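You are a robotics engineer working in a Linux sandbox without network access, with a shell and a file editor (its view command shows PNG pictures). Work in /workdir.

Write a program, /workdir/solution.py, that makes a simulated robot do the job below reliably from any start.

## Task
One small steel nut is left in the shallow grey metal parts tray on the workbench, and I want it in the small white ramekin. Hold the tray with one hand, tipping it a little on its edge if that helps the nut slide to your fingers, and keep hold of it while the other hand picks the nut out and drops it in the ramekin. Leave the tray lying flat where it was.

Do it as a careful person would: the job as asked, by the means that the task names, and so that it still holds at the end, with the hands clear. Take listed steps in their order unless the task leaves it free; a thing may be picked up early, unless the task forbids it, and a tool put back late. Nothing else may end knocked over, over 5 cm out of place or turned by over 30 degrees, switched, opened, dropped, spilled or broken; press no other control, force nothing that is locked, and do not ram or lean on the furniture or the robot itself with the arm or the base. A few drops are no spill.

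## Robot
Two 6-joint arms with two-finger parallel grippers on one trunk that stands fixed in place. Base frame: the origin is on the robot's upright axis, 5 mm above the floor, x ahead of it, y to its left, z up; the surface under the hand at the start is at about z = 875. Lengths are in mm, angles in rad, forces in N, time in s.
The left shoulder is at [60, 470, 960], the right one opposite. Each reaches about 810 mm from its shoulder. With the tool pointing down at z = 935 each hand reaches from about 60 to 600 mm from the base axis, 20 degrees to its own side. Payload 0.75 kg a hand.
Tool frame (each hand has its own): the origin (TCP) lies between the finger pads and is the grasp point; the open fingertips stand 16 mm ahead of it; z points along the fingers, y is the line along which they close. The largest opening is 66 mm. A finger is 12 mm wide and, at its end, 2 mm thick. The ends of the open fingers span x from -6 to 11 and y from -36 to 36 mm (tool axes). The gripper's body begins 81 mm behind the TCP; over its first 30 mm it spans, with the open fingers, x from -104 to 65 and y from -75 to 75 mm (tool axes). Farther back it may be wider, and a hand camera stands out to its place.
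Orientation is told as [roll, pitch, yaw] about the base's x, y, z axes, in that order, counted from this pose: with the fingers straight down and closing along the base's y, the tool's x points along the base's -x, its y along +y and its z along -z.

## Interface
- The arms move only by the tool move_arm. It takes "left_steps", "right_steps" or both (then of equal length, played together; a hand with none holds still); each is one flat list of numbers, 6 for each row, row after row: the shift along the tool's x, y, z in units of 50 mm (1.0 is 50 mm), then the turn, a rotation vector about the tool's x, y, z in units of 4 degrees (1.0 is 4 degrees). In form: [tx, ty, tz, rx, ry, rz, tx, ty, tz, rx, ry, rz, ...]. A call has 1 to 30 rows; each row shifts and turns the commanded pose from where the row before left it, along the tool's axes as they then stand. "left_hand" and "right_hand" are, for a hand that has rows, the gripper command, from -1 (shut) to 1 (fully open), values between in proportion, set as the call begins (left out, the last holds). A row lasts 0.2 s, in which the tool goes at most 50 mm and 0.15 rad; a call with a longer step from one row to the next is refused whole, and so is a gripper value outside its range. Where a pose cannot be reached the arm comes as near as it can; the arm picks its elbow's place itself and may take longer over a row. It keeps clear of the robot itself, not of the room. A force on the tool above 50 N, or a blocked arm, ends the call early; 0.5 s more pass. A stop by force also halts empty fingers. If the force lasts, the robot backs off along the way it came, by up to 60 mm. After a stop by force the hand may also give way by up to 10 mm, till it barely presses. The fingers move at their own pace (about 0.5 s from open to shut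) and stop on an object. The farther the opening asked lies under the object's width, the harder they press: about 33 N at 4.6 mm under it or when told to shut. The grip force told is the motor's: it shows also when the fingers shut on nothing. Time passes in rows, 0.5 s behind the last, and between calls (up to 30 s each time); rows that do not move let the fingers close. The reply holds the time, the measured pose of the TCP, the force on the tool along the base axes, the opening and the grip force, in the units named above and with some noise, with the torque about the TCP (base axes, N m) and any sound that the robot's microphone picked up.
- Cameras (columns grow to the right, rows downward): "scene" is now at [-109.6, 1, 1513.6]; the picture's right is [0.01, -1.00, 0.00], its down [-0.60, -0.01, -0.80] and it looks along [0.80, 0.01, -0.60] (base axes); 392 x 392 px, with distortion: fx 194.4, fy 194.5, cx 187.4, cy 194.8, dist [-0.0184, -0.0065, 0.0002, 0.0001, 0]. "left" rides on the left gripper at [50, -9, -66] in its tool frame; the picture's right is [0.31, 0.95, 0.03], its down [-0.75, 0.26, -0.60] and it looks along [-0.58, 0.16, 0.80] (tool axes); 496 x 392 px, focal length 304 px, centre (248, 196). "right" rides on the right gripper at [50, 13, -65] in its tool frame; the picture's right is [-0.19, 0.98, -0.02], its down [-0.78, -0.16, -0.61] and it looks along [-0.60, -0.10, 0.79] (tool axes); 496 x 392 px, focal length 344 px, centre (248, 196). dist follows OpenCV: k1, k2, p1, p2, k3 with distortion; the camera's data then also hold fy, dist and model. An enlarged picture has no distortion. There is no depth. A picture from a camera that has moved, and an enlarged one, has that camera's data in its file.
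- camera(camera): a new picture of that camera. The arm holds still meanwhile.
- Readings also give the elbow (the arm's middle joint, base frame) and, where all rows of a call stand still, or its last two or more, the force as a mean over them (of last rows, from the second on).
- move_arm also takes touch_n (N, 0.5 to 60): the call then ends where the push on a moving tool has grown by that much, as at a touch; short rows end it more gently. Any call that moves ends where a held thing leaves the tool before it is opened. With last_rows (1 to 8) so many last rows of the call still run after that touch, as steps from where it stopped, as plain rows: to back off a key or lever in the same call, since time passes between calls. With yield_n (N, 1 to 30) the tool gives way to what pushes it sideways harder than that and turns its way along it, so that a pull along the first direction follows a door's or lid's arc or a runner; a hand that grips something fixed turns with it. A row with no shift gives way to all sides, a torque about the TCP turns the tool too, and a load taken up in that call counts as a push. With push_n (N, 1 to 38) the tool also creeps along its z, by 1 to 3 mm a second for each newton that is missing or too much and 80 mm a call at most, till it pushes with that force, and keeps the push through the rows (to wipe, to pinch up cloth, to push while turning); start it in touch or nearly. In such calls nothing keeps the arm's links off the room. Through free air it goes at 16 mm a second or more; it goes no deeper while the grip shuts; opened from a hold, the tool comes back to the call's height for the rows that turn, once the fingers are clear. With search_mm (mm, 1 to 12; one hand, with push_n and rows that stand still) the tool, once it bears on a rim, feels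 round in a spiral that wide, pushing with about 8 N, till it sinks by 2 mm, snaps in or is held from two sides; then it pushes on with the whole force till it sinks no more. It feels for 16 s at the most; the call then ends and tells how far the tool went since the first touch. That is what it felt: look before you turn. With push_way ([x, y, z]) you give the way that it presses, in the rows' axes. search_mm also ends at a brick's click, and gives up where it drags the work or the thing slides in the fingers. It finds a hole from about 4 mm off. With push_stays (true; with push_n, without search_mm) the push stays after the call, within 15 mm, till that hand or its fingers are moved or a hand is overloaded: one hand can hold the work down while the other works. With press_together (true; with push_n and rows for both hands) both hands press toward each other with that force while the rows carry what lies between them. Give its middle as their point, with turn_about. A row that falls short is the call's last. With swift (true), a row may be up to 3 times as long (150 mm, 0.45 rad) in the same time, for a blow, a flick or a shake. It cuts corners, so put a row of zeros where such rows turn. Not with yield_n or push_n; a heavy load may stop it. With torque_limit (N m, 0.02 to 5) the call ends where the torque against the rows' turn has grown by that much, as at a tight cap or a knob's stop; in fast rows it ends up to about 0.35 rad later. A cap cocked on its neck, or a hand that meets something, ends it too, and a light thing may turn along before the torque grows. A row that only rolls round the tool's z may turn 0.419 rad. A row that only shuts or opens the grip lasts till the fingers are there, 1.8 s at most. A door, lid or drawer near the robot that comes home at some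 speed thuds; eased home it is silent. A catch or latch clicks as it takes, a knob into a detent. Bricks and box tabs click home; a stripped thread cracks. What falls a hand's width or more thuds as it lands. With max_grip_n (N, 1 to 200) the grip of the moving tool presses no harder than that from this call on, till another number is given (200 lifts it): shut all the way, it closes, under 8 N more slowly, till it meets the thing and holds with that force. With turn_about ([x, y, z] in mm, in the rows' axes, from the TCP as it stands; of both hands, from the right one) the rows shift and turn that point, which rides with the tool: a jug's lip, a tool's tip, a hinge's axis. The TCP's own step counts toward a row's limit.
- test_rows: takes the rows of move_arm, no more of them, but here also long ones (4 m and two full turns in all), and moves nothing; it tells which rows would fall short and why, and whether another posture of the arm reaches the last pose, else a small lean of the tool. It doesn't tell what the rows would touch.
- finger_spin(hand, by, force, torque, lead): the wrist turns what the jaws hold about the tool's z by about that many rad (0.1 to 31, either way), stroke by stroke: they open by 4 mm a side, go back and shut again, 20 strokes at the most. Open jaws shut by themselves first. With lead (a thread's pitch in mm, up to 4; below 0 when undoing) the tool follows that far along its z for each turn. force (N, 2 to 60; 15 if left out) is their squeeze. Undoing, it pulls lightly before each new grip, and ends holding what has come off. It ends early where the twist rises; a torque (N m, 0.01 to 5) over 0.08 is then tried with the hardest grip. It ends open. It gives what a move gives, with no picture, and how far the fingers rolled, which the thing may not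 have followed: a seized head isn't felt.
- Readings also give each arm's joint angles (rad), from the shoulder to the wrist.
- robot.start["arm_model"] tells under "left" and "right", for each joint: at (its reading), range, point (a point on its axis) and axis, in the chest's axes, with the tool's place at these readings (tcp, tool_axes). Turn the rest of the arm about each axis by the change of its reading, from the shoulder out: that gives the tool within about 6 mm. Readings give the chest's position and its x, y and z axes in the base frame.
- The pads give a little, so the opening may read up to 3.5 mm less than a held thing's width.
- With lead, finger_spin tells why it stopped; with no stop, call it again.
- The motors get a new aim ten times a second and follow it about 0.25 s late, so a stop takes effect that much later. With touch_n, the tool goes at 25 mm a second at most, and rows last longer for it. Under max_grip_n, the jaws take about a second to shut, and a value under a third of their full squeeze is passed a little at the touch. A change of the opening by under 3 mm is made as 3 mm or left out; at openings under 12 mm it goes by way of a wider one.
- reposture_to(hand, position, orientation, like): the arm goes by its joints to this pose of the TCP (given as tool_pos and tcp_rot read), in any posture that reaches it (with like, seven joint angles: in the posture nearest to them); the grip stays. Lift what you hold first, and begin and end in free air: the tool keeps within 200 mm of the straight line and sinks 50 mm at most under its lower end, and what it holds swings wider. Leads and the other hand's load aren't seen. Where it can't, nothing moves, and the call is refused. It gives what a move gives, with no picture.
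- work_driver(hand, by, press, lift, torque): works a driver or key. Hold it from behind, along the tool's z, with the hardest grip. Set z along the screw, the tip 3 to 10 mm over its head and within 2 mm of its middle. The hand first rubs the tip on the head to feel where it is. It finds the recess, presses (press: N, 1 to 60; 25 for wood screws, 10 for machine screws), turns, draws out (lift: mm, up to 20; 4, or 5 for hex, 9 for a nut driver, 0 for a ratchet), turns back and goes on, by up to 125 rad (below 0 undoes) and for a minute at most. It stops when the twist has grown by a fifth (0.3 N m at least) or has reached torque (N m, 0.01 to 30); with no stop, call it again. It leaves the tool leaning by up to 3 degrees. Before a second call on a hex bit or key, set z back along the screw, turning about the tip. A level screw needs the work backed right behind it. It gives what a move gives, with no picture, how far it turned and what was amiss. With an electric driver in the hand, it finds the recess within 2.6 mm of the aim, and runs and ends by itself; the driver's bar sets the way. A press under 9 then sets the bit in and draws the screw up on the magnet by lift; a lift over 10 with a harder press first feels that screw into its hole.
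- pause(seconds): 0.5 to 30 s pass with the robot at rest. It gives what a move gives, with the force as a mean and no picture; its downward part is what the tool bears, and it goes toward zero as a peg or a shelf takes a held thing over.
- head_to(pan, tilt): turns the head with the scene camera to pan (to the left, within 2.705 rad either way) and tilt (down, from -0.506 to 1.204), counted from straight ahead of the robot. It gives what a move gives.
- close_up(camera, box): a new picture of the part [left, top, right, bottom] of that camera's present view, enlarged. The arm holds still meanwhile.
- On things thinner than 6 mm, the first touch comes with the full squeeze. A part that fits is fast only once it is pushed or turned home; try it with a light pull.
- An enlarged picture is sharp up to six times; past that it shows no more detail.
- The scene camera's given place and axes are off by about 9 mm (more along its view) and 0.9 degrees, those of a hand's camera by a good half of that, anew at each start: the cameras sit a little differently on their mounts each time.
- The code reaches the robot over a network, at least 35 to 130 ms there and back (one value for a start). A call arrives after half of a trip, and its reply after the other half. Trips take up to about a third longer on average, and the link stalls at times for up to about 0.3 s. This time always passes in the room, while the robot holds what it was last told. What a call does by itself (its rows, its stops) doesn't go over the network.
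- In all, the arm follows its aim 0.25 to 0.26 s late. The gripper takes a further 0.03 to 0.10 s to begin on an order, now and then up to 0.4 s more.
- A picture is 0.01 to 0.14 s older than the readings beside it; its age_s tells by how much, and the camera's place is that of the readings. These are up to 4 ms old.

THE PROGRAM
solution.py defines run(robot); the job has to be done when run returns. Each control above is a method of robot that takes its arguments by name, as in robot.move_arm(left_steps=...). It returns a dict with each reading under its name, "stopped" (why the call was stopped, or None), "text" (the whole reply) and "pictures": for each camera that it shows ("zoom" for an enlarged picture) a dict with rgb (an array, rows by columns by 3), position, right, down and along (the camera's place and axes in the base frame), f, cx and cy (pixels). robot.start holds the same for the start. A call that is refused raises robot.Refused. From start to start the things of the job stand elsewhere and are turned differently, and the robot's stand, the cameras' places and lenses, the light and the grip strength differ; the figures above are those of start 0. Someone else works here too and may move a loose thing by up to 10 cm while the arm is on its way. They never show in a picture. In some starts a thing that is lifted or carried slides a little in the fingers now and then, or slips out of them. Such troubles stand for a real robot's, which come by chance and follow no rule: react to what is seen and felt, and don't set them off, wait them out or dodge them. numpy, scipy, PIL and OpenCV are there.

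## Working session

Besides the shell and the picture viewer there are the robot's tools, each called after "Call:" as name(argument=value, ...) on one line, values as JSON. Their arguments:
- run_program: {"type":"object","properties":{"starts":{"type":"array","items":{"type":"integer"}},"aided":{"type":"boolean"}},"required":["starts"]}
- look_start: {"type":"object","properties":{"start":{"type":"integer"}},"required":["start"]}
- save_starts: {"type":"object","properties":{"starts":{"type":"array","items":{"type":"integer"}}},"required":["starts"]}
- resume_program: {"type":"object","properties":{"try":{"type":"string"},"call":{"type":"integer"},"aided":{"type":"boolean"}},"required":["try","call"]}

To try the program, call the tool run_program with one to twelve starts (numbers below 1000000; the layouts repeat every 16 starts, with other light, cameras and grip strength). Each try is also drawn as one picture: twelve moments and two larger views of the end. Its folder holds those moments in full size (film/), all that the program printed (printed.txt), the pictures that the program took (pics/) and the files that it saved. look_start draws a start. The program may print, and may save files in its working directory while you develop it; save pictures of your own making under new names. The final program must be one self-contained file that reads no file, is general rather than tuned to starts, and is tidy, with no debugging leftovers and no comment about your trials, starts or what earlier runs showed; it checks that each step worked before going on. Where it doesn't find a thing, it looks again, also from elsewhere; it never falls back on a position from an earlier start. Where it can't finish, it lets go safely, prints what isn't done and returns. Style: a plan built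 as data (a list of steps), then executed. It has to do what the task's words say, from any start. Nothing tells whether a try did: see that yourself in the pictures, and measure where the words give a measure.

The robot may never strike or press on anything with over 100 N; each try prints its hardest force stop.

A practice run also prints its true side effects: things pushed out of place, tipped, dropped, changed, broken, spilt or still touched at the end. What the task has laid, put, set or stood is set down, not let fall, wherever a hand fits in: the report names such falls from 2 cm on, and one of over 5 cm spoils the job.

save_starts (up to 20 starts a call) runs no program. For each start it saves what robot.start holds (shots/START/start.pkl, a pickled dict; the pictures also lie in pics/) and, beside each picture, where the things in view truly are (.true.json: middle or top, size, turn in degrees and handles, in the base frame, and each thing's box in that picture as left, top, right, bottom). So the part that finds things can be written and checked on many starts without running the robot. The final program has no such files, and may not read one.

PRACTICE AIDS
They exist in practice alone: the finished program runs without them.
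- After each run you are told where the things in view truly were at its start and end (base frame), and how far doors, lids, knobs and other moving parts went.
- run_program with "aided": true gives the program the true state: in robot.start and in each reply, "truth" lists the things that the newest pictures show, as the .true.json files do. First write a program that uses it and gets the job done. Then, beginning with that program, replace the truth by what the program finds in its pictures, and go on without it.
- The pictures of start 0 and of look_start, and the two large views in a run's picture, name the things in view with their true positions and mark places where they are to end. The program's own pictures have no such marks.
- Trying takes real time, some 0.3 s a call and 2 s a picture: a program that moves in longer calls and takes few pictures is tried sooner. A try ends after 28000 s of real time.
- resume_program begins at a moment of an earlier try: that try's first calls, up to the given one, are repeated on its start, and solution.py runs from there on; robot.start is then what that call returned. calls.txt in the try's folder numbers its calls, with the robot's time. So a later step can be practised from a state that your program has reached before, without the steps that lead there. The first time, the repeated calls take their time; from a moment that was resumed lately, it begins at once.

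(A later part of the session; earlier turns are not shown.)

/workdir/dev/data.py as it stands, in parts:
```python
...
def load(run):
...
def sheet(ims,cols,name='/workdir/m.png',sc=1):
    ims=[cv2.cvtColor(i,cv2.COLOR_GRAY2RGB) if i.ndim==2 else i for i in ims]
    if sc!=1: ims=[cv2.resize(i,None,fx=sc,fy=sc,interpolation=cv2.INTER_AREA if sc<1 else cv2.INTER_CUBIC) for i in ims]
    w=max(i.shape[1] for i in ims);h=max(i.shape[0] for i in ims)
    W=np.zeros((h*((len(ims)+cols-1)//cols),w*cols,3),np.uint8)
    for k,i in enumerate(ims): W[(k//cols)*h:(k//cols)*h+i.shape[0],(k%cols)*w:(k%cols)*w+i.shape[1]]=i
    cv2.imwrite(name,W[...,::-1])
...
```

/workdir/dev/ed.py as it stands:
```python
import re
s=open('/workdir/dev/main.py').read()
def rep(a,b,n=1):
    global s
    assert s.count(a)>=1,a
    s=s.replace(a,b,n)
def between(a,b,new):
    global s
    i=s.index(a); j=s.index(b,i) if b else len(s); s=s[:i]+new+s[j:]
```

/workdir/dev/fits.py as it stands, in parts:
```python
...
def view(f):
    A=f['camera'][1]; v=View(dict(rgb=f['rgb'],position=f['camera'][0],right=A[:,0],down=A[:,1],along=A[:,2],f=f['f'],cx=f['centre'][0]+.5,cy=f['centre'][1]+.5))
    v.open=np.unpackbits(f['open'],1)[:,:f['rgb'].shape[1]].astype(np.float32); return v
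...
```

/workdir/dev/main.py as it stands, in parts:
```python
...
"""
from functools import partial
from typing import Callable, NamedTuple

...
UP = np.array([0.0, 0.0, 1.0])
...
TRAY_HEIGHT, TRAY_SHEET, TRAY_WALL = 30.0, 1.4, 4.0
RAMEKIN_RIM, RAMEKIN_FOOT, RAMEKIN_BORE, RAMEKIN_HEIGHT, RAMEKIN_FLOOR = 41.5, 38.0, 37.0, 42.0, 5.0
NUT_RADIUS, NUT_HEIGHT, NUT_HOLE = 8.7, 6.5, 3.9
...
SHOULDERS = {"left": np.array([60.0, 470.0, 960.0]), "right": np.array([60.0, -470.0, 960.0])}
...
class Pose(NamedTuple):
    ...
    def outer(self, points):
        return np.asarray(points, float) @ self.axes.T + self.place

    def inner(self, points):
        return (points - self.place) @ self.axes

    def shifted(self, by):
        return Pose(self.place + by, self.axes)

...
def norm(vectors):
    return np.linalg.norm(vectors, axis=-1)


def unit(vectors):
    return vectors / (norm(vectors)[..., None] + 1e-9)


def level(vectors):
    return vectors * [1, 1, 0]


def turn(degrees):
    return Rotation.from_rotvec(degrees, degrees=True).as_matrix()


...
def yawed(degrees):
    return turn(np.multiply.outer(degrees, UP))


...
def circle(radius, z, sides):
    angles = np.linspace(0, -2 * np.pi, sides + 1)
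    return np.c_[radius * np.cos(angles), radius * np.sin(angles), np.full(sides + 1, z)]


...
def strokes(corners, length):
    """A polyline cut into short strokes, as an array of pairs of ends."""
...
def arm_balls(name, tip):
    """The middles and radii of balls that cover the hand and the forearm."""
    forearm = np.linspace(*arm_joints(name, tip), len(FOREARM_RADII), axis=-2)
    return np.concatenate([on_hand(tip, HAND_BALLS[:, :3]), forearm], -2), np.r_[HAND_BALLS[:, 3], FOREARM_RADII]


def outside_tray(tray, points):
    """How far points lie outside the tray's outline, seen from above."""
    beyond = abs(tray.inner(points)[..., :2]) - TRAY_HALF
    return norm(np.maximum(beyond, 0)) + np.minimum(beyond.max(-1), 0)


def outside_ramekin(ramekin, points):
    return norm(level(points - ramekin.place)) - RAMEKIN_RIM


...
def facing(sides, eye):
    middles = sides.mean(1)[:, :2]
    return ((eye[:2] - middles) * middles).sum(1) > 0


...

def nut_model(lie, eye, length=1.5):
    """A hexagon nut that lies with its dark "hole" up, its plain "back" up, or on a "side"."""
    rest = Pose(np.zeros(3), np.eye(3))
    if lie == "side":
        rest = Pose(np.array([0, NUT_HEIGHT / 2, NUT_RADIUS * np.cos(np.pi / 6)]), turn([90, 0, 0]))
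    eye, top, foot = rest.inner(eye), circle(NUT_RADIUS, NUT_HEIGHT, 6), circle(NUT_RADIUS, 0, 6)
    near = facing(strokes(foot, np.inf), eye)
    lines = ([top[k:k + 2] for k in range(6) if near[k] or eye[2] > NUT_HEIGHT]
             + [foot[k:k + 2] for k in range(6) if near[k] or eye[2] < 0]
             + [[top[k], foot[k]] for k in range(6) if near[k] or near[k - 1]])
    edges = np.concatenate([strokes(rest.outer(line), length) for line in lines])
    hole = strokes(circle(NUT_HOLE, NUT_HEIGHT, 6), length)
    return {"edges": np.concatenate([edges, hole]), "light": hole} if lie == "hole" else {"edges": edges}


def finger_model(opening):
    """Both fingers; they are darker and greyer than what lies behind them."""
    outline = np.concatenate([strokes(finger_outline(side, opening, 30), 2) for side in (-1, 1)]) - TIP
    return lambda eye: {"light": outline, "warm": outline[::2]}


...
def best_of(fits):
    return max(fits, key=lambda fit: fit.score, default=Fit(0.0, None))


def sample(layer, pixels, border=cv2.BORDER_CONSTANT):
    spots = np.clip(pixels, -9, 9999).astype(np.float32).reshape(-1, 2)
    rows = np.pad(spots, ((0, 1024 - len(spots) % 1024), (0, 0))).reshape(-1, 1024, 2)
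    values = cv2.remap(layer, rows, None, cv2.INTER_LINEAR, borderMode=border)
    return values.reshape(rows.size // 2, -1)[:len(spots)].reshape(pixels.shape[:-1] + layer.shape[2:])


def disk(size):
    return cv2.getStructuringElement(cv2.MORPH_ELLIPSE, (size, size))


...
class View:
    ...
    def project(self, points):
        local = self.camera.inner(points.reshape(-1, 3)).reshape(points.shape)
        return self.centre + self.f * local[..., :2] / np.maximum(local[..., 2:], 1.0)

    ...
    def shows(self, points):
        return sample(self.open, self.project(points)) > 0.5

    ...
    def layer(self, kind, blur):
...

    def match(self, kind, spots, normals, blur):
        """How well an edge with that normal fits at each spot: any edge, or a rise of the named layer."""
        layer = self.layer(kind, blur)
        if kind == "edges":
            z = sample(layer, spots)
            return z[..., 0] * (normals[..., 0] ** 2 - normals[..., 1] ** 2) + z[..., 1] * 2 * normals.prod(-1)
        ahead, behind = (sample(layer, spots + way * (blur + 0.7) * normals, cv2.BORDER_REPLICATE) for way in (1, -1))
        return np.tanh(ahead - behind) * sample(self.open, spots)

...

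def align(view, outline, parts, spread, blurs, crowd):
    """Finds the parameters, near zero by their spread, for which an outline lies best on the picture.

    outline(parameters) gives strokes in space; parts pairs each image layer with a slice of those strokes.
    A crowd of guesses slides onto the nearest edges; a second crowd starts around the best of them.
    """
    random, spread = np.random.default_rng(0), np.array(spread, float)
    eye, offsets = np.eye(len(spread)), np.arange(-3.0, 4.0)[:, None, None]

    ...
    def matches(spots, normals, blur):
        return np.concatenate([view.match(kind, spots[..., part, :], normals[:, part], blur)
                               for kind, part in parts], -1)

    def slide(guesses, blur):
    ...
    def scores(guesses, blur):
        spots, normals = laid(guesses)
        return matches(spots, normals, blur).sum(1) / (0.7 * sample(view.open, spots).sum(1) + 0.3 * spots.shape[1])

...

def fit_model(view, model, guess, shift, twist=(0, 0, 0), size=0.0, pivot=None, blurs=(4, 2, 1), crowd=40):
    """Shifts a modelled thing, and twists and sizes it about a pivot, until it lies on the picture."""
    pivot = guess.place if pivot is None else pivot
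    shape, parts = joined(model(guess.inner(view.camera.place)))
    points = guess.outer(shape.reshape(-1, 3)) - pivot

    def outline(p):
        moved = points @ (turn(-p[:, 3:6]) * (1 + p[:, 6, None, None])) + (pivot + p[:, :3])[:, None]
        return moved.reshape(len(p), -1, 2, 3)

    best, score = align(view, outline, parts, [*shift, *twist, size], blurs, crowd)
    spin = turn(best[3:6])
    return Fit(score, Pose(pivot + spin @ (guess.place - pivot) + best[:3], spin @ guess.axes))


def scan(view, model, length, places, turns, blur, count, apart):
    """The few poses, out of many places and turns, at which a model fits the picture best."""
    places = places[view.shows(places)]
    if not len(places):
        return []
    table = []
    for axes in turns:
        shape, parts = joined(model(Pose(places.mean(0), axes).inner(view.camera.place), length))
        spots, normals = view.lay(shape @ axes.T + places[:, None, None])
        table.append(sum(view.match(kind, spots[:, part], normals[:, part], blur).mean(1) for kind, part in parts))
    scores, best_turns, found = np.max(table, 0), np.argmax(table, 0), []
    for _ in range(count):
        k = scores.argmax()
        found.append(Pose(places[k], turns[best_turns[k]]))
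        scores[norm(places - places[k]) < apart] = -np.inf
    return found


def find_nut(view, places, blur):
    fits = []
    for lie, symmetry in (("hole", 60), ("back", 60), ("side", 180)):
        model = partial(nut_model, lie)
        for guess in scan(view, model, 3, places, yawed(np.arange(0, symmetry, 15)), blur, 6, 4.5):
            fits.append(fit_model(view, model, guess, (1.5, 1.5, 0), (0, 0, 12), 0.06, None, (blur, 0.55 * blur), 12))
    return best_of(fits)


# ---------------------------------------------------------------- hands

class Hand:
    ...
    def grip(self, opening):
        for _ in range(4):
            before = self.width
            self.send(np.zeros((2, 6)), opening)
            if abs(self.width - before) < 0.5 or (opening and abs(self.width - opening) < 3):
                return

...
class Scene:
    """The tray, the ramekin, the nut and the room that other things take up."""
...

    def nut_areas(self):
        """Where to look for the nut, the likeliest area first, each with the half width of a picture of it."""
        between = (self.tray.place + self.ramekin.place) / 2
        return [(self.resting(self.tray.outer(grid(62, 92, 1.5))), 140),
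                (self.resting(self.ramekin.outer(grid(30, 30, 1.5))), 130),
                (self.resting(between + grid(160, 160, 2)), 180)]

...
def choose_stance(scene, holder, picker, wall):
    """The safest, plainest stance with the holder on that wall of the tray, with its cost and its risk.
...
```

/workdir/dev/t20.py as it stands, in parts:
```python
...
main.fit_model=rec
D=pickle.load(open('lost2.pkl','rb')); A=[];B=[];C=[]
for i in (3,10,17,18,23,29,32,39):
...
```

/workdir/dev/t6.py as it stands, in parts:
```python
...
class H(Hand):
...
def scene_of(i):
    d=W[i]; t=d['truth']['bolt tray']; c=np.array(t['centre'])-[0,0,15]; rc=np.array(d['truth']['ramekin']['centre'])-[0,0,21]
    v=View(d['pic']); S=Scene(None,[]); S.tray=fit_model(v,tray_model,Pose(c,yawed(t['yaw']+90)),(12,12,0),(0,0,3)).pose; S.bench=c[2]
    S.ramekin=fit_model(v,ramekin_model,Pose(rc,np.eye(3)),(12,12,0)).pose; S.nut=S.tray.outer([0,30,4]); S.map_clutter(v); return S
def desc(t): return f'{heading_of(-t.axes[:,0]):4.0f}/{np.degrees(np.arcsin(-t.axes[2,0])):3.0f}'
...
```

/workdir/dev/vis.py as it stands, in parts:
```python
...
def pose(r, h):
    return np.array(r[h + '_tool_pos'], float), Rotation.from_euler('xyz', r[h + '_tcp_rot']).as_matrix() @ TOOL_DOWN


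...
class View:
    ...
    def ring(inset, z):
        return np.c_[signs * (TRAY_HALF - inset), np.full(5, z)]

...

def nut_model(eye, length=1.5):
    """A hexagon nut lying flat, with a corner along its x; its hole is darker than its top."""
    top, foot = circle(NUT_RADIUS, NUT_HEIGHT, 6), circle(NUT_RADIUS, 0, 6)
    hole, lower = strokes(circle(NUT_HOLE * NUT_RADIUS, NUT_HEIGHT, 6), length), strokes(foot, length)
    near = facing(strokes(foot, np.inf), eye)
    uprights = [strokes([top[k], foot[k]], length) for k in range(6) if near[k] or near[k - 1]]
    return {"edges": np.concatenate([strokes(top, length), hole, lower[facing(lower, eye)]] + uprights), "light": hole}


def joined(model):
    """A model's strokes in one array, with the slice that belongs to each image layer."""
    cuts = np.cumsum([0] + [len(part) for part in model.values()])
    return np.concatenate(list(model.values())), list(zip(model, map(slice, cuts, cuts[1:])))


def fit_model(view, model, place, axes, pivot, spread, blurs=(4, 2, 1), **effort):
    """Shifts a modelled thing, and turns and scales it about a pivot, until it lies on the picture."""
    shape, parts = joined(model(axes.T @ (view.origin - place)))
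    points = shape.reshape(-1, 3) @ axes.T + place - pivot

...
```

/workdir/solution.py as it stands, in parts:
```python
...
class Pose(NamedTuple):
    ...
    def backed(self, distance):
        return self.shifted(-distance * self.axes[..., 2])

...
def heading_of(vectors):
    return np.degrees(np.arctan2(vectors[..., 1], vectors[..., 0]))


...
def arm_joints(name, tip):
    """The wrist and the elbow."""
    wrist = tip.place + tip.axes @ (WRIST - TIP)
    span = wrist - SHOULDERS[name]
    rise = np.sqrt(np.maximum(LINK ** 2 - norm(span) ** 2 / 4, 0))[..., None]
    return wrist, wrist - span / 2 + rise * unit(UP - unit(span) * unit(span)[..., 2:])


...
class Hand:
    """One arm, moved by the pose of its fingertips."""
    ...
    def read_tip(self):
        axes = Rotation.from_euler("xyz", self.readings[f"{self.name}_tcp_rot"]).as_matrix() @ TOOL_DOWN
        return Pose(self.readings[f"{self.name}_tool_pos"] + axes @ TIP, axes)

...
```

View /workdir/m2.png

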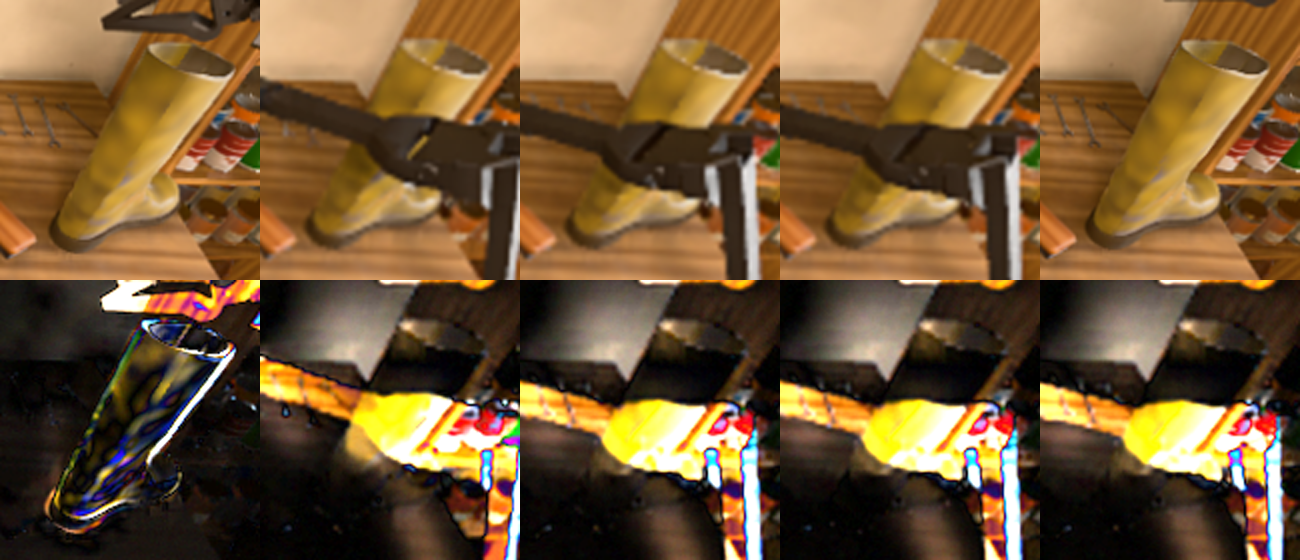

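```bash
cd /workdir/dev; cat t6.py; cat t17.py; cat data.py; python - <<'E'
import pickle
W=pickle.load(open('wides.pkl','rb')); print(type(W), len(W), list(W)[:40] if isinstance(W,dict) else '')
E
ls ../runs | tr '\n' ' '
```

```text
import main,time,sys
from main import *; from data import *
np.set_printoptions(suppress=True,precision=0,linewidth=200)
W=pickle.load(open('wides.pkl','rb')); W.pop(0)
class H(Hand):
    def __init__(s,n):
        s.name=n; s.shift=np.zeros(3); s.twist=np.eye(3); s.lens=Pose(np.array([50,0,-66.])-TIP,np.array([[0,1,0],[-.8,0,-.6],[-.6,0,.8]]).T)
def scene_of(i):
    d=W[i]; t=d['truth']['bolt tray']; c=np.array(t['centre'])-[0,0,15]; rc=np.array(d['truth']['ramekin']['centre'])-[0,0,21]
    v=View(d['pic']); S=Scene(None,[]); S.tray=fit_model(v,tray_model,Pose(c,yawed(t['yaw']+90)),(12,12,0),(0,0,3)).pose; S.bench=c[2]
    S.ramekin=fit_model(v,ramekin_model,Pose(rc,np.eye(3)),(12,12,0)).pose; S.nut=S.tray.outer([0,30,4]); S.map_clutter(v); return S
def desc(t): return f'{heading_of(-t.axes[:,0]):4.0f}/{np.degrees(np.arcsin(-t.axes[2,0])):3.0f}'
if __name__=='__main__':
  ims=[]
  for i in W:
    t0=time.time(); S=scene_of(i); t1=time.time()
    o=[(*choose_stance(S,H(a),H(b),w),a,w) for a,b in(('right','left'),('left','right')) for w in range(4)]
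    o.sort(key=lambda a:a[0])
    for c,r,s,a,w in o[:1]: print(i,a,w,round(c),round(r),'grip',S.tray.inner(s.grip.place)[:2],desc(s.grip),'slide',s.slide[:2],'pick',desc(s.pick),'drop',desc(s.drop))
    0 and print('      ',[(a[0],w,round(c)) for c,r,s,a,w in o[2:]],round(t1-t0,1),round(time.time()-t1,1))
    h=(S.air_gaps<0).sum(2)*6; im=cv2.applyColorMap(np.clip(h,0,255).astype(np.uint8),cv2.COLORMAP_TURBO)[...,::-1].copy(); im[(h==0)&(S.floor_gaps<0)]=128
    im=cv2.resize(im,None,fx=3,fy=3,interpolation=0); px=lambda p:(((p-S.corner)/2+1)[...,1::-1]).astype(np.int32)
    s=o[0][2]; a=o[0][3]; b='left' if a=='right' else 'right'
    cv2.polylines(im,[px(S.tray.outer(tray_ring(0,0))),px(S.tray.outer(tray_ring(0,0))+s.slide),px(S.ramekin.outer(circle(42,0,20)))],0,(255,255,255))
    for n,t,col in((a,s.grip.shifted(s.slide),(255,0,255)),(b,s.pick,(0,255,0)),(b,s.drop,(255,255,0))):
        for m,r in zip(*arm_balls(n,t)): cv2.circle(im,px(m).tolist(),int(r/2),col,1)
    im=im[::-1,::-1].copy(); cv2.putText(im,str(i),(200,25),0,0.8,(255,255,255),2); ims.append(im)
  sheet(ims,4)
from t6 import *
rng=np.random.default_rng(int(sys.argv[1]))
for i in list(W)[int(sys.argv[1])::2]:
    S=scene_of(i); out=[]
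    for name,p in (('near',(-56,50)),('left',(-10,87)),('cor',(-50,84)),('far',(57,30)),('ram',None)):
        if p: S.nut=S.tray.outer([*p,4])
        else: S.nut=S.ramekin.place+yawed(rng.uniform(-40,40))@unit(S.tray.outer([0,30,0])-S.ramekin.place)*57
        o=[(*choose_stance(S,H(a),H(b),w),a,w) for a,b,ws in(('right','left',(0,3)),('left','right',(1,))) for w in ws]
        c,r,s,a,w=min(o,key=lambda a:a[0])
        out.append(f"{name} {a[0]}{w} {r:4.0f} {desc(s.pick)}")
    print(f"{i:2}",' | '.join(out),flush=True)
import pickle,glob,numpy as np,cv2
def load(run):
    log=pickle.load(open(f'/workdir/runs/{run}/log.pkl','rb'))
    out=[];last=None;truth={}
    for tag,k,r in log:
        if 'left_tool_pos' in r: last=r
        T=r.get('truth') or []
        if isinstance(T,dict): T=T['things']
        truth=dict(truth); truth.update({t['name']:t for t in T})
        for n,p in r.get('pictures',{}).items():
            out.append(dict(tag=tag,cam=k.get('camera',n),zoom=n=='zoom',pic=p,read=last,truth=truth,run=run))
    return out
def sheet(ims,cols,name='/workdir/m.png',sc=1):
    ims=[cv2.cvtColor(i,cv2.COLOR_GRAY2RGB) if i.ndim==2 else i for i in ims]
    if sc!=1: ims=[cv2.resize(i,None,fx=sc,fy=sc,interpolation=cv2.INTER_AREA if sc<1 else cv2.INTER_CUBIC) for i in ims]
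    w=max(i.shape[1] for i in ims);h=max(i.shape[0] for i in ims)
    W=np.zeros((h*((len(ims)+cols-1)//cols),w*cols,3),np.uint8)
    for k,i in enumerate(ims): W[(k//cols)*h:(k//cols)*h+i.shape[0],(k%cols)*w:(k%cols)*w+i.shape[1]]=i
    cv2.imwrite(name,W[...,::-1])
def wides():
    out={}
    for run in ['003_start0']+[f'004_start{i}' for i in (1,2,5,8,10,12)]+['005_start4']+[f'006_start{i}' for i in (3,6,7,9,11,13,14,15)]:
        D=load(run); d=[d for d in D if d['zoom']][0]; d['truth']={**D[-1]['truth'],**d['truth']}
        out[int(run.split('start')[1])]=d
    return dict(sorted(out.items()))
<class 'dict'> 16 [0, 1, 2, 3, 4, 5, 6, 7, 8, 9, 10, 11, 12, 13, 14, 15]
003_start0 004_start1 004_start10 004_start12 004_start2 004_start5 004_start8 005_start4 005_start5 006_start11 006_start13 006_start14 006_start15 006_start3 006_start6 006_start7 006_start9 007_start0 007_start4 007_start5 008_start0 009_start0 009_start106 009_start108 009_start111 009_start4 009_start5 010_start106 010_start201 010_start202 010_start203 010_start205 010_start206 010_start209 010_start210 010_start211 010_start214 010_start215 010_start4 011_start209 011_start301 011_start302 011_start303 011_start304 011_start305 011_start306 011_start307 011_start308 011_start309 011_start310 012_start400 012_start401 012_start403 012_start404 012_start406 012_start410 012_start412 012_start415 013_start500 013_start501 
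```

```bash
cd /workdir/dev; cat > t21.py <<'E'
from t6 import *
import json
def things(i):
    T={}
    for s in (i,i+16):
        for f in glob.glob(f'/workdir/shots/{s}/pics/*.true.json'):
            d=json.load(open(f))
            for t in (d if isinstance(d,list) else d['things']): T[t['name']]=t
    T.update(W[i]['truth'])
    return [t for n,t in T.items() if n not in('bolt tray','steel nut','ramekin') and 'size' in t and 'centre' in t]
def gap(t,name,tip):
    m,r=arm_balls(name,tip); m=np.r_[m,np.linspace(m[-1],SHOULDERS[name],6)]; r=np.r_[r,[45]*6]
    q=abs((m-t['centre'])@yawed(t.get('yaw',0)))-np.array(t['size'])/2
    g=norm(np.maximum(q,0))-r; return g.min(),g.argmin()
if __name__=='__main__':
  for i in list(W)[int(sys.argv[1])::2]:
    S=scene_of(i)
    o=[(*choose_stance(S,H(a),H(b),w),a,b,w) for a,b in(('right','left'),('left','right')) for w in range(4)]
    c,r,s,a,b,w=min(o,key=lambda a:a[0])
    G=sorted((*gap(t,n,tip),t['name'],k) for t in things(i) for k,n,tip in(('grip',a,s.grip),('slid',a,s.grip.shifted(s.slide)),('pick',b,s.pick),('drop',b,s.drop)))
    print(f"{i:2}",a[0],w,round(r),S.tray.inner(s.grip.place)[:2],desc(s.grip),s.slide[:2],desc(s.pick),desc(s.drop),' | '.join(f"{g:.0f} b{j} {n[-12:]} {k}" for g,j,n,k in G[:3]),flush=True)
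E
export OMP_NUM_THREADS=1 OPENBLAS_NUM_THREADS=1; python t21.py 0 > o1.txt & python t21.py 1 > o2.txt; wait; sort -n o1.txt o2.txt
```

```text
 1 r 0 0 [-68. -64.]   91/ 24 [-0. -0.]  -54/ 25  -37/ 20 54 b17 rubber boot slid | 54 b17 rubber boot grip | 59 b2 n of beeswax slid
 2 r 0 0 [-68. -65.]   88/ 24 [1. 0.]  -54/ 25  -56/ 19 53 b2 n of beeswax grip | 54 b2 n of beeswax slid | 57 b15 rubber boot slid
 3 r 0 0 [-68. -64.]   93/ 23 [-30.  34.]  -54/ 32  -50/ 21 33 b2 n of beeswax grip | 43 b2 n of beeswax slid | 59 b21 ger beer can pick
 4 r 3 1 [ -9. -98.]   -6/ 19 [-151.   63.]  -54/ 32  -40/ 22 31 b8 ger beer can drop | 31 b1 n of beeswax slid | 61 b3 n of beeswax grip
 5 r 0 0 [-68. -66.]   90/ 21 [0. 0.]  -61/ 22  -41/ 20 16 b20 rubber boot slid | 16 b20 rubber boot grip | 24 b2 n of beeswax grip
 6 r 3 2 [  6. -98.]   -1/ 25 [-0. -0.]  -56/ 25  -55/ 19 40 b3 n of beeswax slid | 41 b3 n of beeswax grip | 72 b22 ger beer can pick
 7 r 0 0 [-68. -63.]   91/ 22 [-14.  16.]  -49/ 32  -60/ 20 29 b2 n of beeswax grip | 32 b2 n of beeswax slid | 59 b3 boot brush grip
 8 r 3 0 [  4. -98.]   -2/ 22 [ 1. -0.]  -47/ 28  -53/ 21 48 b20 rubber boot slid | 49 b20 rubber boot grip | 54 b21 ger beer can pick
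 9 r 3 0 [ -9. -98.]   -6/ 20 [-49.  46.]  -51/ 32  -44/ 21 45 b1 n of beeswax slid | 58 b3 n of beeswax grip | 83 b8 ger beer can drop
10 r 3 1 [-13. -98.]    5/ 20 [-19.  16.]  -50/ 32  -10/ 25 14 b8 ger beer can drop | 39 b1 n of beeswax slid | 44 b1 n of beeswax grip
11 r 3 0 [ -8. -98.]    2/ 20 [-22.  25.]  -45/ 32  -61/ 19 32 b1 n of beeswax slid | 37 b1 n of beeswax grip | 54 b1 boot brush grip
12 r 3 4 [  0. -98.]   -5/ 20 [-18.  16.]  -48/ 32  -33/  4 2 b3 ger beer can drop | 61 b16 ger beer can pick | 69 b5 boot brush slid
13 r 0 0 [-68. -65.]   95/ 23 [ 1. -0.]  -52/ 24  -49/ 18 23 b2 n of beeswax grip | 23 b2 n of beeswax slid | 32 b3 boot brush grip
14 r 3 0 [-14. -98.]   -3/ 21 [-1. -0.]  -56/ 28  -54/ 20 44 b3 n of beeswax slid | 44 b3 n of beeswax grip | 71 b5 boot brush slid
15 r 3 8 [ -6. -98.]    6/ 20 [-47.  74.]  -39/ 33  -47/ 19 33 b8 ger beer can drop | 47 b15 ger beer can pick | 59 b3 n of beeswax grip
```

```bash
cd /workdir; cat > dev/hook_boot.py <<'E'

_sd = Hand.send; _cnt=[0]
def _send(s, rows, opening=None):
    _sd(s, rows, opening)
    T = s.robot.camera(camera="scene").get("truth") or []
    if isinstance(T, dict): T = T["things"]
    b = [(t["centre"], t.get("yaw"), t.get("tilt")) for t in T if t["name"] == "rubber boot"]
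    r = s.readings
    print(s.name, len(rows), np.round(s.read_tip.place), "elbow", r[s.name + "_elbow"], "model", np.round(arm_joints(s.name, s.read_tip)[1]), "q", r[s.name + "_joint angles"][:2], b)
    _cnt[0] += 1
    if _cnt[0] > 7: raise SystemExit
Hand.send = _send
_run0 = run
def run(robot):
    try: _run0(robot)
    except SystemExit: pass
E
cat dev/main_v12.py dev/hook_boot.py > solution.py
```

```text
(no output)
```

Call:
run_program(starts=[501], aided=true)

```text
start 501: the program ran to its end; ended at 31 s after 24 calls; force stops 0; side effects: none; picture: runs/014_start501/film.png
truly, at the start (base frame, mm): bolt tray middle [489.0, 9.0, 891.0], turned -90.0 degrees; steel nut middle [489.0, 39.0, 883.0], turned -90.0 degrees; ramekin middle [418.0, 208.0, 897.0], turned -168.0 degrees; tin of beeswax middle [330.0, -112.0, 886.0], turned -52.0 degrees; empty ginger beer can middle [340.0, 343.0, 934.0], turned -124.0 degrees; boot brush middle [342.0, -242.0, 896.0], turned -59.0 degrees; empty lemonade can middle [261.0, 451.0, 934.0], turned -132.0 degrees; can crusher ram middle [496.0, 510.0, 1054.0], slid to -0.0 (shut 0.0, open 122.0); can crusher lever middle [542.0, 475.0, 1239.0], turned to -0.0 degrees (shut 0.0, open 115.0); rubber boot middle [366.0, -479.0, 1062.0], turned -63.0 degrees; empty tonic can middle [356.0, 558.0, 934.0], turned -65.0 degrees
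truly, at the end (base frame, mm): bolt tray middle [489.0, 9.0, 891.0], turned -90.0 degrees; steel nut middle [489.0, 39.0, 883.0], turned -90.0 degrees; ramekin middle [418.0, 208.0, 897.0], turned -168.0 degrees; tin of beeswax middle [330.0, -112.0, 886.0], turned -52.0 degrees; boot brush middle [342.0, -242.0, 896.0], turned -59.0 degrees; screwdriver middle [680.0, -116.0, 889.0], turned -90.0 degrees; screwdriver middle [667.0, -190.0, 890.0], turned -91.0 degrees; eight millimetre spanner middle [726.0, -247.0, 879.0], turned -91.0 degrees; twelve millimetre spanner middle [666.0, -382.0, 878.0], turned -91.0 degrees; rubber boot middle [366.0, -479.0, 1062.0], turned -63.0 degrees; fourteen millimetre spanner middle [642.0, -439.0, 878.0], turned -95.0 degrees; can crusher lever middle [542.0, 475.0, 1239.0], turned to -0.0 degrees (shut 0.0, open 115.0); empty ginger beer can middle [340.0, 343.0, 934.0], turned -124.0 degrees
truly, parts that move: can crusher ram slides from 0 (shut) to 122 (open) mm: -0 at the start, -0 to -0 on the way, -0 at the end; can crusher lever turns from 0 (shut) to 115 (open) degrees: -0 at the start, -0 to -0 on the way, -0 at the end
right 11 [ 239. -217. 1335.] elbow [14.0, -535.0, 1254.9] model [  13. -536. 1252.] q [0.948, -0.459] [([366.0, -479.0, 1062.0], -63.0, 0)]
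left 11 [ 239.  214. 1334.] elbow [16.9, 531.9, 1255.9] model [  17.  533. 1253.] q [0.965, -0.443] [([366.0, -479.0, 1062.0], -63.0, 0)]
right 11 [ 361.    2. 1031.] elbow [165.9, -256.2, 1150.9] model [ 165. -259. 1150.] q [1.11, 0.7] []
right 5 [446. -88. 959.] elbow [188.1, -308.0, 1185.8] model [ 186. -311. 1185.] q [0.902, 0.545] [([366.0, -479.0, 1062.0], -63.0, 0)]
right 3 [464. -90. 944.] elbow [191.2, -312.0, 1187.2] model [ 189. -314. 1186.] q [0.878, 0.541] [([366.0, -479.0, 1062.0], -63.0, 0)]
right 1 [464. -91. 939.] elbow [191.9, -311.0, 1184.9] model [ 190. -313. 1184.] q [0.878, 0.548] [([366.0, -479.0, 1062.0], -63.0, 0)]
right 1 [463. -91. 930.] elbow [193.9, -308.2, 1181.9] model [ 192. -311. 1181.] q [0.878, 0.562] [([366.0, -479.0, 1062.0], -63.0, 0)]
right 4 [475. -91. 893.] elbow [205.9, -300.0, 1168.1] model [ 204. -303. 1168.] q [0.859, 0.625] [([366.0, -479.0, 1062.0], -63.0, 0)]
```

```bash
cd /workdir; cp dev/main_v12.py solution.py; cd dev; cat > t22.py <<'E'
from t21 import *
for i in list(W)[int(sys.argv[1])::2]:
    S=scene_of(i); out=[]
    for w in (0,3):
        c,r,s=choose_stance(S,H('right'),H('left'),w); tip=s.grip.backed(100)
        az=heading_of(arm_joints('right',tip)[0]-SHOULDERS['right'])
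        g=min([gap(t,'right',tip)[0] for t in things(i) if t['name']=='rubber boot'],default=999)
        G=min((gap(t,n,tip)[0],t['name'][-8:],k) for t in things(i) if t['name']!='rubber boot' for k,n,tip in(('grip','right',s.grip),('slid','right',s.grip.shifted(s.slide)),('pick','left',s.pick),('drop','left',s.drop)))
        out.append(f"w{w} cost {c:4.0f} risk {r:4.0f} az {az:.0f} boot {g:.0f} slide {norm(s.slide):.0f} {desc(s.grip)} {G[0]:.0f} {G[1]} {G[2]}")
    print(f"{i:2}",' | '.join(out),flush=True)
E
export OMP_NUM_THREADS=1 OPENBLAS_NUM_THREADS=1; python t22.py 0 > o1.txt & python t22.py 1 > o2.txt; wait; sort -n o1.txt o2.txt
```

```text
 1 w0 cost    2 risk    0 az 37 boot 31 slide 0   91/ 24 59  beeswax slid | w3 cost    2 risk    0 az 49 boot 106 slide 0    1/ 22 62  beeswax grip
 2 w0 cost    3 risk    0 az 40 boot 35 slide 1   88/ 24 53  beeswax grip | w3 cost    4 risk    0 az 54 boot 132 slide 0   -2/ 24 53  beeswax grip
 3 w0 cost   29 risk    0 az 23 boot 58 slide 46   93/ 23 33  beeswax grip | w3 cost   30 risk    0 az 36 boot 137 slide 48    3/ 22 50  beeswax grip
 4 w0 cost   89 risk    1 az 16 boot 36 slide 164   84/ 22 30 beer can drop | w3 cost   88 risk    1 az 27 boot 102 slide 164   -6/ 19 31 beer can drop
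 5 w0 cost    2 risk    0 az 41 boot 10 slide 1   90/ 21 24  beeswax grip | w3 cost    2 risk    0 az 53 boot 50 slide 1   -0/ 21 35 beer can drop
 6 w0 cost   44 risk   30 az 39 boot 14 slide 11   89/ 29 22  beeswax grip | w3 cost    5 risk    2 az 50 boot 94 slide 0   -1/ 25 40  beeswax slid
 7 w0 cost   16 risk    0 az 28 boot 128 slide 21   91/ 22 29  beeswax grip | w3 cost   16 risk    0 az 42 boot 181 slide 20    1/ 20 27  beeswax grip
 8 w0 cost    4 risk    0 az 33 boot 8 slide 0   88/ 23 52 beer can pick | w3 cost    3 risk    0 az 44 boot 62 slide 1   -2/ 22 54 beer can pick
 9 w0 cost   40 risk    0 az 26 boot 151 slide 67   84/ 23 39  beeswax grip | w3 cost   39 risk    0 az 37 boot 194 slide 67   -6/ 20 45  beeswax slid
10 w0 cost   25 risk    0 az 28 boot 89 slide 25   95/ 22 15 beer can drop | w3 cost   25 risk    1 az 38 boot 131 slide 24    5/ 20 14 beer can drop
11 w0 cost   24 risk    1 az 26 boot 109 slide 34   92/ 24 14  beeswax grip | w3 cost   23 risk    0 az 38 boot 151 slide 33    2/ 20 32  beeswax slid
12 w0 cost   32 risk    5 az 31 boot 94 slide 22   85/ 25 3 beer can drop | w3 cost   31 risk    4 az 42 boot 159 slide 24   -5/ 20 2 beer can drop
13 w0 cost    2 risk    0 az 35 boot 56 slide 1   95/ 23 23  beeswax grip | w3 cost    2 risk    0 az 47 boot 145 slide 1    5/ 21 38  beeswax slid
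14 w0 cost   21 risk   10 az 35 boot 30 slide 8   87/ 28 21  beeswax grip | w3 cost    4 risk    0 az 47 boot 99 slide 1   -3/ 21 44  beeswax slid
15 w0 cost   59 risk    8 az 19 boot 61 slide 87   96/ 24 31 beer can drop | w3 cost   58 risk    8 az 30 boot 138 slide 88    6/ 20 33 beer can drop
```

```bash
cd /workdir/dev; cat > e8.py <<'E'
exec(open('ed.py').read())
rep("from functools import partial\n","")
between("def nut_model(","def finger_model(",'''def nut_model(eye, length=1.5):
    """A hexagon nut about its middle; from one side its hole shows darker than its face."""
    top, foot = circle(NUT_RADIUS, NUT_HEIGHT / 2, 6), circle(NUT_RADIUS, -NUT_HEIGHT / 2, 6)
    near = facing(strokes(foot, np.inf), eye)
    lines = [[top[k], foot[k]] for k in range(6) if near[k] or near[k - 1]]
    lines += [ring[k:k + 2] for ring in (top, foot) for k in range(6) if near[k] or eye[2] / ring[0, 2] > 1]
    edges = np.concatenate([strokes(line, length) for line in lines])
    hole = strokes(circle(NUT_HOLE, NUT_HEIGHT / 2, 6), length)
    return {"edges": np.concatenate([edges, hole]), "light": hole} if unit(eye)[2] > 0.35 else {"edges": edges}


def nut_lies():
    """The ways that a nut can lie, on either face or on edge: the height of its middle, and its turns."""
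    for tilt, roll, height, yaws in ((0, 0, NUT_HEIGHT / 2, 60), (180, 0, NUT_HEIGHT / 2, 60),
                                     (90, 0, 0.9 * NUT_RADIUS, 360), (90, 30, 0.95 * NUT_RADIUS, 360)):
        yield height, yawed(np.arange(0, yaws, 20)) @ turn([tilt, 0, 0]) @ yawed(roll)


''')
rep('''def align(view, outline, parts, spread, blurs, crowd):''','''def support(matches, weights, normals, all_round):
    """The mean match of an outline; all round, that of its strokes in the direction that matches worst."""
    if not all_round:
        return matches.sum(1) / weights.sum(1)
    shares = np.square(np.square(normals @ circle(1, 0, 12)[:6, :2].T.astype(np.float32)))
    return ((matches[:, None] @ shares) / (weights[:, None] @ shares + 1e-6)).min((1, 2))


def align(view, outline, parts, spread, blurs, crowd, all_round):''')
rep('''        return matches(spots, normals, blur).sum(1) / (0.7 * sample(view.open, spots).sum(1) + 0.3 * spots.shape[1])''',
'''        return support(matches(spots, normals, blur), 0.7 * sample(view.open, spots) + 0.3, normals, all_round)''')
rep("size=0.0, pivot=None, blurs=(4, 2, 1), crowd=40):","size=0.0, pivot=None, blurs=(4, 2, 1), crowd=40,\n              all_round=False):")
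rep("size], blurs, crowd)","size], blurs, crowd, all_round)")
rep("blur, count, apart):","blur, count, apart, all_round=False):")
rep('''        table.append(sum(view.match(kind, spots[:, part], normals[:, part], blur).mean(1) for kind, part in parts))''',
'''        matches = [(view.match(kind, spots[:, part], normals[:, part], blur), normals[:, part]) for kind, part in parts]
        table.append(sum(support(fits, np.ones_like(fits), ways, all_round) for fits, ways in matches))''')
between("def find_nut(","# ---------------------------------------------------------------- hands","")
rep('''    def nut_areas(self):''','''    def in_sight(self, view, points):
        """Which points no wall of the tray or the ramekin hides from a camera."""
        rays, clear = view.camera.place - points, view.shows(points)
        for outside, vessel, rim in ((outside_tray, self.tray, TRAY_HEIGHT),
                                     (outside_ramekin, self.ramekin, RAMEKIN_HEIGHT)):
            at_rim = points + rays * (self.bench + rim - points[..., 2:]) / rays[..., 2:]
            sides = outside(vessel, np.linspace(points, at_rim, 4)) > 0
            clear &= (sides == sides[0]).all(0)
        return clear

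    def find_nut(self, view, places, blur):
        fits = []
        for height, turns in nut_lies():
            middles = places[self.in_sight(view, places + 2 * height * UP)] + height * UP
            fits += [fit_model(view, nut_model, guess, (1.5, 1.5, 0), (0, 0, 15), 0.06, blurs=(blur, 0.55 * blur),
                               crowd=12, all_round=True)
                     for guess in scan(view, nut_model, 3, middles, turns, blur, 6, 4.5, all_round=True)]
        return best_of(fits)

    def nut_areas(self):''')
open('main.py','w').write(s)
E
python e8.py; cat > t19.py <<'E'
from fits import *
import time
R=[]; fm=main.fit_model
def lie(p): return 'hole' if p.axes[2,2]>.5 else 'back' if p.axes[2,2]<-.5 else 'side' if abs(p.axes[2,0])<.25 else 'corn'
def rec(v,m,*a,**k):
    f=fm(v,m,*a,**k); R.append((lie(f.pose),f)); return f
main.fit_model=rec
def crop(f,v,x,t,h=24):
    q=v.project(x.pose.place).round(); im=cv2.resize(cv2.getRectSubPix(f['rgb'],(2*h+1,2*h+1),tuple(q)),(147,147),interpolation=cv2.INTER_CUBIC); im=((im/255.)**.7*255).astype(np.uint8)
    for e in v.project(x.pose.outer(nut_model(x.pose.inner(v.camera.place))['edges'].mean(1))): cv2.circle(im,((e-q+h+.5)*147/(2*h+1)).astype(int).tolist(),0,(0,255,0),-1)
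    cv2.putText(im,t,(3,142),0,.45,(0,255,255),1); return im
if __name__=='__main__':
  I=[]
  for s,f,tray,ram,p in pickle.load(open('lost2.pkl','rb'))[int(sys.argv[1])*21:][:21]:
    S=Scene(None,[]); S.tray,S.ramekin,S.bench=tray,ram,tray.place[2]; R.clear(); t=time.time(); v=view(f); S.air_gaps=np.full((2,2,2),200.)
    for pl,_ in S.nut_areas(): S.find_nut(v,pl,1)
    def best(true): 
        c=[(x.score,l,x) for l,x in R if (norm(level(x.pose.place-p))<20)==true]
        if not c: return '-'
        c=max(c,key=lambda a:a[0]); 
        if c[0]>.2: I.append((true,crop(f,v,c[2],f"{s} {'T' if true else 'F'} {c[1]} {c[0]:.2f}")))
        return f"{c[0]:.2f} {c[1]}"+('' if true else f" t{outside_tray(tray,c[2].pose.place):.0f} r{outside_ramekin(ram,c[2].pose.place):.0f}")
    print(s,'S' if f['camera'][0][2]>1400 else 'H',best(True),'| false',best(False),f"{time.time()-t:.0f}s",flush=True)
  pickle.dump(I,open(f'i{sys.argv[1]}.pkl','wb'))
E
cat > r19.sh <<'E'
export OMP_NUM_THREADS=1 OPENBLAS_NUM_THREADS=1; python $1 0 > o1.txt & python $1 1 > o2.txt; wait; paste o1.txt o2.txt | column -t -s$'\t'
python -c "
import pickle; from data import sheet
I=pickle.load(open('i0.pkl','rb'))+pickle.load(open('i1.pkl','rb')); sheet([i for t,i in sorted(I,key=lambda a:-a[0])][:70],10)"
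E
bash r19.sh t19.py
```

```text
r19.sh: line 1: column: command not found
```

View /workdir/m.png

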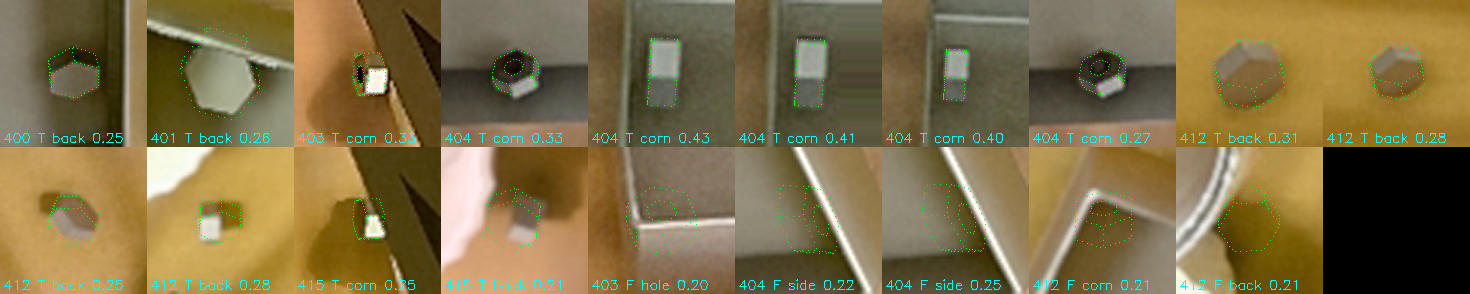

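```bash
cd /workdir/dev; sed -i "s/ | column -t -s\$'\\\\t'//" r19.sh; head -1 r19.sh; paste o1.txt o2.txt; python - <<'E'
import pickle
print(pickle.load(open('lost.pkl','rb'))[0])
E
```

```text
export OMP_NUM_THREADS=1 OPENBLAS_NUM_THREADS=1; python $1 0 > o1.txt & python $1 1 > o2.txt; wait; paste o1.txt o2.txt
400 S 0.02 side | false 0.17 corn t-9 r228 9s	404 H 0.33 corn | false 0.15 back t-24 r103 10s
400 S 0.01 side | false 0.11 corn t-7 r65 8s	404 H - | false 0.22 side t-11 r87 5s
400 S 0.02 side | false 0.17 side t139 r159 11s	404 S 0.43 corn | false 0.18 hole t-7 r165 8s
400 H 0.25 back | false 0.16 corn t-4 r154 10s	404 S 0.41 corn | false 0.17 hole t-7 r157 6s
400 H 0.17 corn | false 0.17 corn t-3 r61 7s	404 S 0.40 corn | false 0.12 side t3 r73 11s
400 H 0.13 corn | false 0.18 corn t-12 r62 9s	404 H 0.27 corn | false 0.18 hole t120 r10 10s
400 H 0.07 corn | false 0.16 corn t101 r-13 9s	404 H - | false 0.25 side t-11 r88 5s
401 S 0.11 corn | false 0.15 hole t-7 r264 8s	412 S - | false 0.17 hole t-8 r330 7s
401 S 0.14 back | false 0.15 corn t-9 r126 7s	412 S 0.31 back | false 0.08 hole t107 r-8 5s
401 S 0.12 corn | false 0.17 corn t-10 r251 11s	412 S 0.28 back | false 0.17 corn t-11 r189 11s
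401 H 0.18 back | false 0.17 hole t-5 r211 10s	412 H 0.19 corn | false 0.18 side t-9 r274 10s
401 H 0.18 back | false 0.17 side t100 r-12 7s	412 H 0.25 back | false 0.17 back t172 r-8 7s
401 H 0.26 back | false 0.15 back t-9 r198 7s	412 H 0.19 hole | false 0.21 corn t-10 r116 8s
401 H 0.17 corn | false 0.19 back t-28 r202 11s	412 H 0.28 back | false 0.21 back t168 r8 11s
403 S 0.04 corn | false 0.17 hole t-7 r189 7s	415 S 0.05 corn | false 0.19 corn t-9 r189 8s
403 S - | false 0.20 hole t-9 r99 6s	415 S 0.05 corn | false 0.19 back t-14 r122 6s
403 S 0.10 back | false 0.16 corn t-5 r171 11s	415 S - | false 0.18 hole t-10 r112 12s
403 H 0.33 corn | false 0.13 hole t28 r111 9s	415 H 0.25 corn | false 0.19 side t-6 r245 9s
403 H 0.11 back | false 0.19 back t144 r-14 5s	415 H 0.13 back | false 0.19 side t-8 r104 6s
403 H 0.03 side | false 0.19 back t-10 r96 8s	415 H 0.21 back | false 0.19 corn t3 r89 9s
403 H 0.12 back | false 0.16 corn t-19 r115 10s	415 H 0.01 corn | false 0.17 corn t146 r-23 8s
{400: (524, -5, 882), 401: (481, 112, 888), 403: (434, 53, 889), 404: (645, -74, 887), 412: (494, 112, 894), 415: (458, 7, 883)}
```

```bash
cd /workdir/dev; cp main.py main_e8.py; cat > e9.py <<'E'
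exec(open('ed.py').read())
rep('''    def match(self, kind''','''    def without_lines(self, length):
        """The same view, blind to edges that run on straight for so many pixels."""
        edges, lines, size = self.layer("edges", 0), 0, 2 * round(length / 2) + 1
        for angle in np.radians(np.arange(0, 180, 6)):
            ends = (size // 2 * (1 + np.outer([1, -1], [-np.sin(angle), np.cos(angle)]))).round().astype(int)
            fit = cv2.dilate(edges @ np.float32([np.cos(2 * angle), np.sin(2 * angle)]), disk(3))
            line = cv2.line(np.zeros((size, size), np.uint8), *ends.tolist(), 1)
            lines = np.maximum(lines, cv2.morphologyEx(fit, cv2.MORPH_OPEN, line))
        view = copy(self)
        view.layers = {("edges", 0): edges * np.maximum(1 - 1.5 * lines / (norm(edges) + 1e-6), 0)[..., None]}
        return view

    def match(self, kind''')
rep("from typing","from copy import copy\nfrom typing")
rep('''        fits = []
        for height, turns in nut_lies():''','''        view, fits = view.without_lines(2.7 * NUT_RADIUS * view.f / norm(places.mean(0) - view.camera.place)), []
        for height, turns in nut_lies():''')
open('main.py','w').write(s)
E
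python e9.py; bash r19.sh t19.py | sed 's/ t-\?[0-9]* r-\?[0-9]* [0-9]*s//g; s/| false//g' > a.txt; cp ../m.png ../m2.png; sed -i 's/all_round=True/all_round=AR/; s/^UP = /AR = False\nUP = /' main.py;  bash r19.sh t19.py | sed 's/ t-\?[0-9]* r-\?[0-9]* [0-9]*s//g; s/| false//g' > b.txt; paste a.txt b.txt
```

```text
400 S 0.05 side  0.11 side	404 H 0.28 corn  0.09 side	400 S 0.08 side  0.14 side	404 H 0.33 corn  0.12 side
400 S 0.05 side  0.08 corn	404 H 0.01 back  0.08 corn	400 S 0.07 hole  0.12 hole	404 H 0.01 back  0.13 corn
400 S 0.06 side  0.14 corn	404 S 0.10 corn  0.08 corn	400 S 0.09 side  0.15 corn	404 S 0.38 corn  0.12 side
400 H 0.19 back  0.10 hole	404 S 0.28 side  0.08 side	400 H 0.37 back  0.15 side	404 S 0.35 corn  0.12 back
400 H 0.15 side  0.10 side	404 S 0.11 corn  0.07 hole	400 H 0.17 side  0.13 corn	404 S 0.22 corn  0.10 hole
400 H 0.17 side  0.11 corn	404 H 0.22 back  0.10 side	400 H 0.19 side  0.13 side	404 H 0.25 corn  0.13 side
400 H 0.09 corn  0.14 corn	404 H -  0.10 hole	400 H 0.12 corn  0.17 corn	404 H -  0.12 side
401 S 0.05 back  0.09 side	412 S -  0.08 side	401 S 0.10 back  0.13 side	412 S -  0.13 side
401 S 0.06 hole  0.09 hole	412 S 0.26 back  0.08 corn	401 S 0.11 back  0.15 side	412 S 0.28 back  0.11 side
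401 S 0.06 corn  0.10 side	412 S 0.23 back  0.09 corn	401 S 0.09 hole  0.14 side	412 S 0.24 back  0.12 side
401 H 0.13 back  0.12 corn	412 H 0.17 hole  0.11 hole	401 H 0.24 back  0.17 back	412 H 0.19 hole  0.16 back
401 H 0.16 corn  0.14 side	412 H 0.21 back  0.09 corn	401 H 0.18 corn  0.17 side	412 H 0.22 back  0.14 back
401 H 0.24 back  0.09 side	412 H 0.19 hole  0.10 hole	401 H 0.31 back  0.11 corn	412 H 0.22 hole  0.15 back
401 H 0.09 side  0.09 side	412 H 0.23 back  0.12 hole	401 H 0.11 corn  0.13 corn	412 H 0.29 back  0.15 hole
403 S 0.05 corn  0.09 hole	415 S 0.07 hole  0.09 hole	403 S 0.08 corn  0.11 hole	415 S 0.09 corn  0.13 hole
403 S -  0.10 corn	415 S 0.07 corn  0.10 hole	403 S -  0.12 hole	415 S -  0.13 hole
403 S -  0.09 side	415 S 0.06 corn  0.08 hole	403 S -  0.11 hole	415 S -  0.11 side
403 H 0.26 corn  0.09 side	415 H 0.26 corn  0.10 corn	403 H 0.29 corn  0.15 hole	415 H 0.28 corn  0.13 back
403 H 0.11 corn  0.10 hole	415 H 0.11 hole  0.11 corn	403 H 0.17 back  0.12 corn	415 H 0.17 corn  0.14 corn
403 H 0.02 side  0.10 hole	415 H 0.10 back  0.09 corn	403 H 0.06 corn  0.18 back	415 H 0.17 back  0.12 back
403 H 0.09 hole  0.11 side	415 H 0.10 corn  0.13 side	403 H 0.11 hole  0.13 side	415 H 0.12 corn  0.13 side
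```

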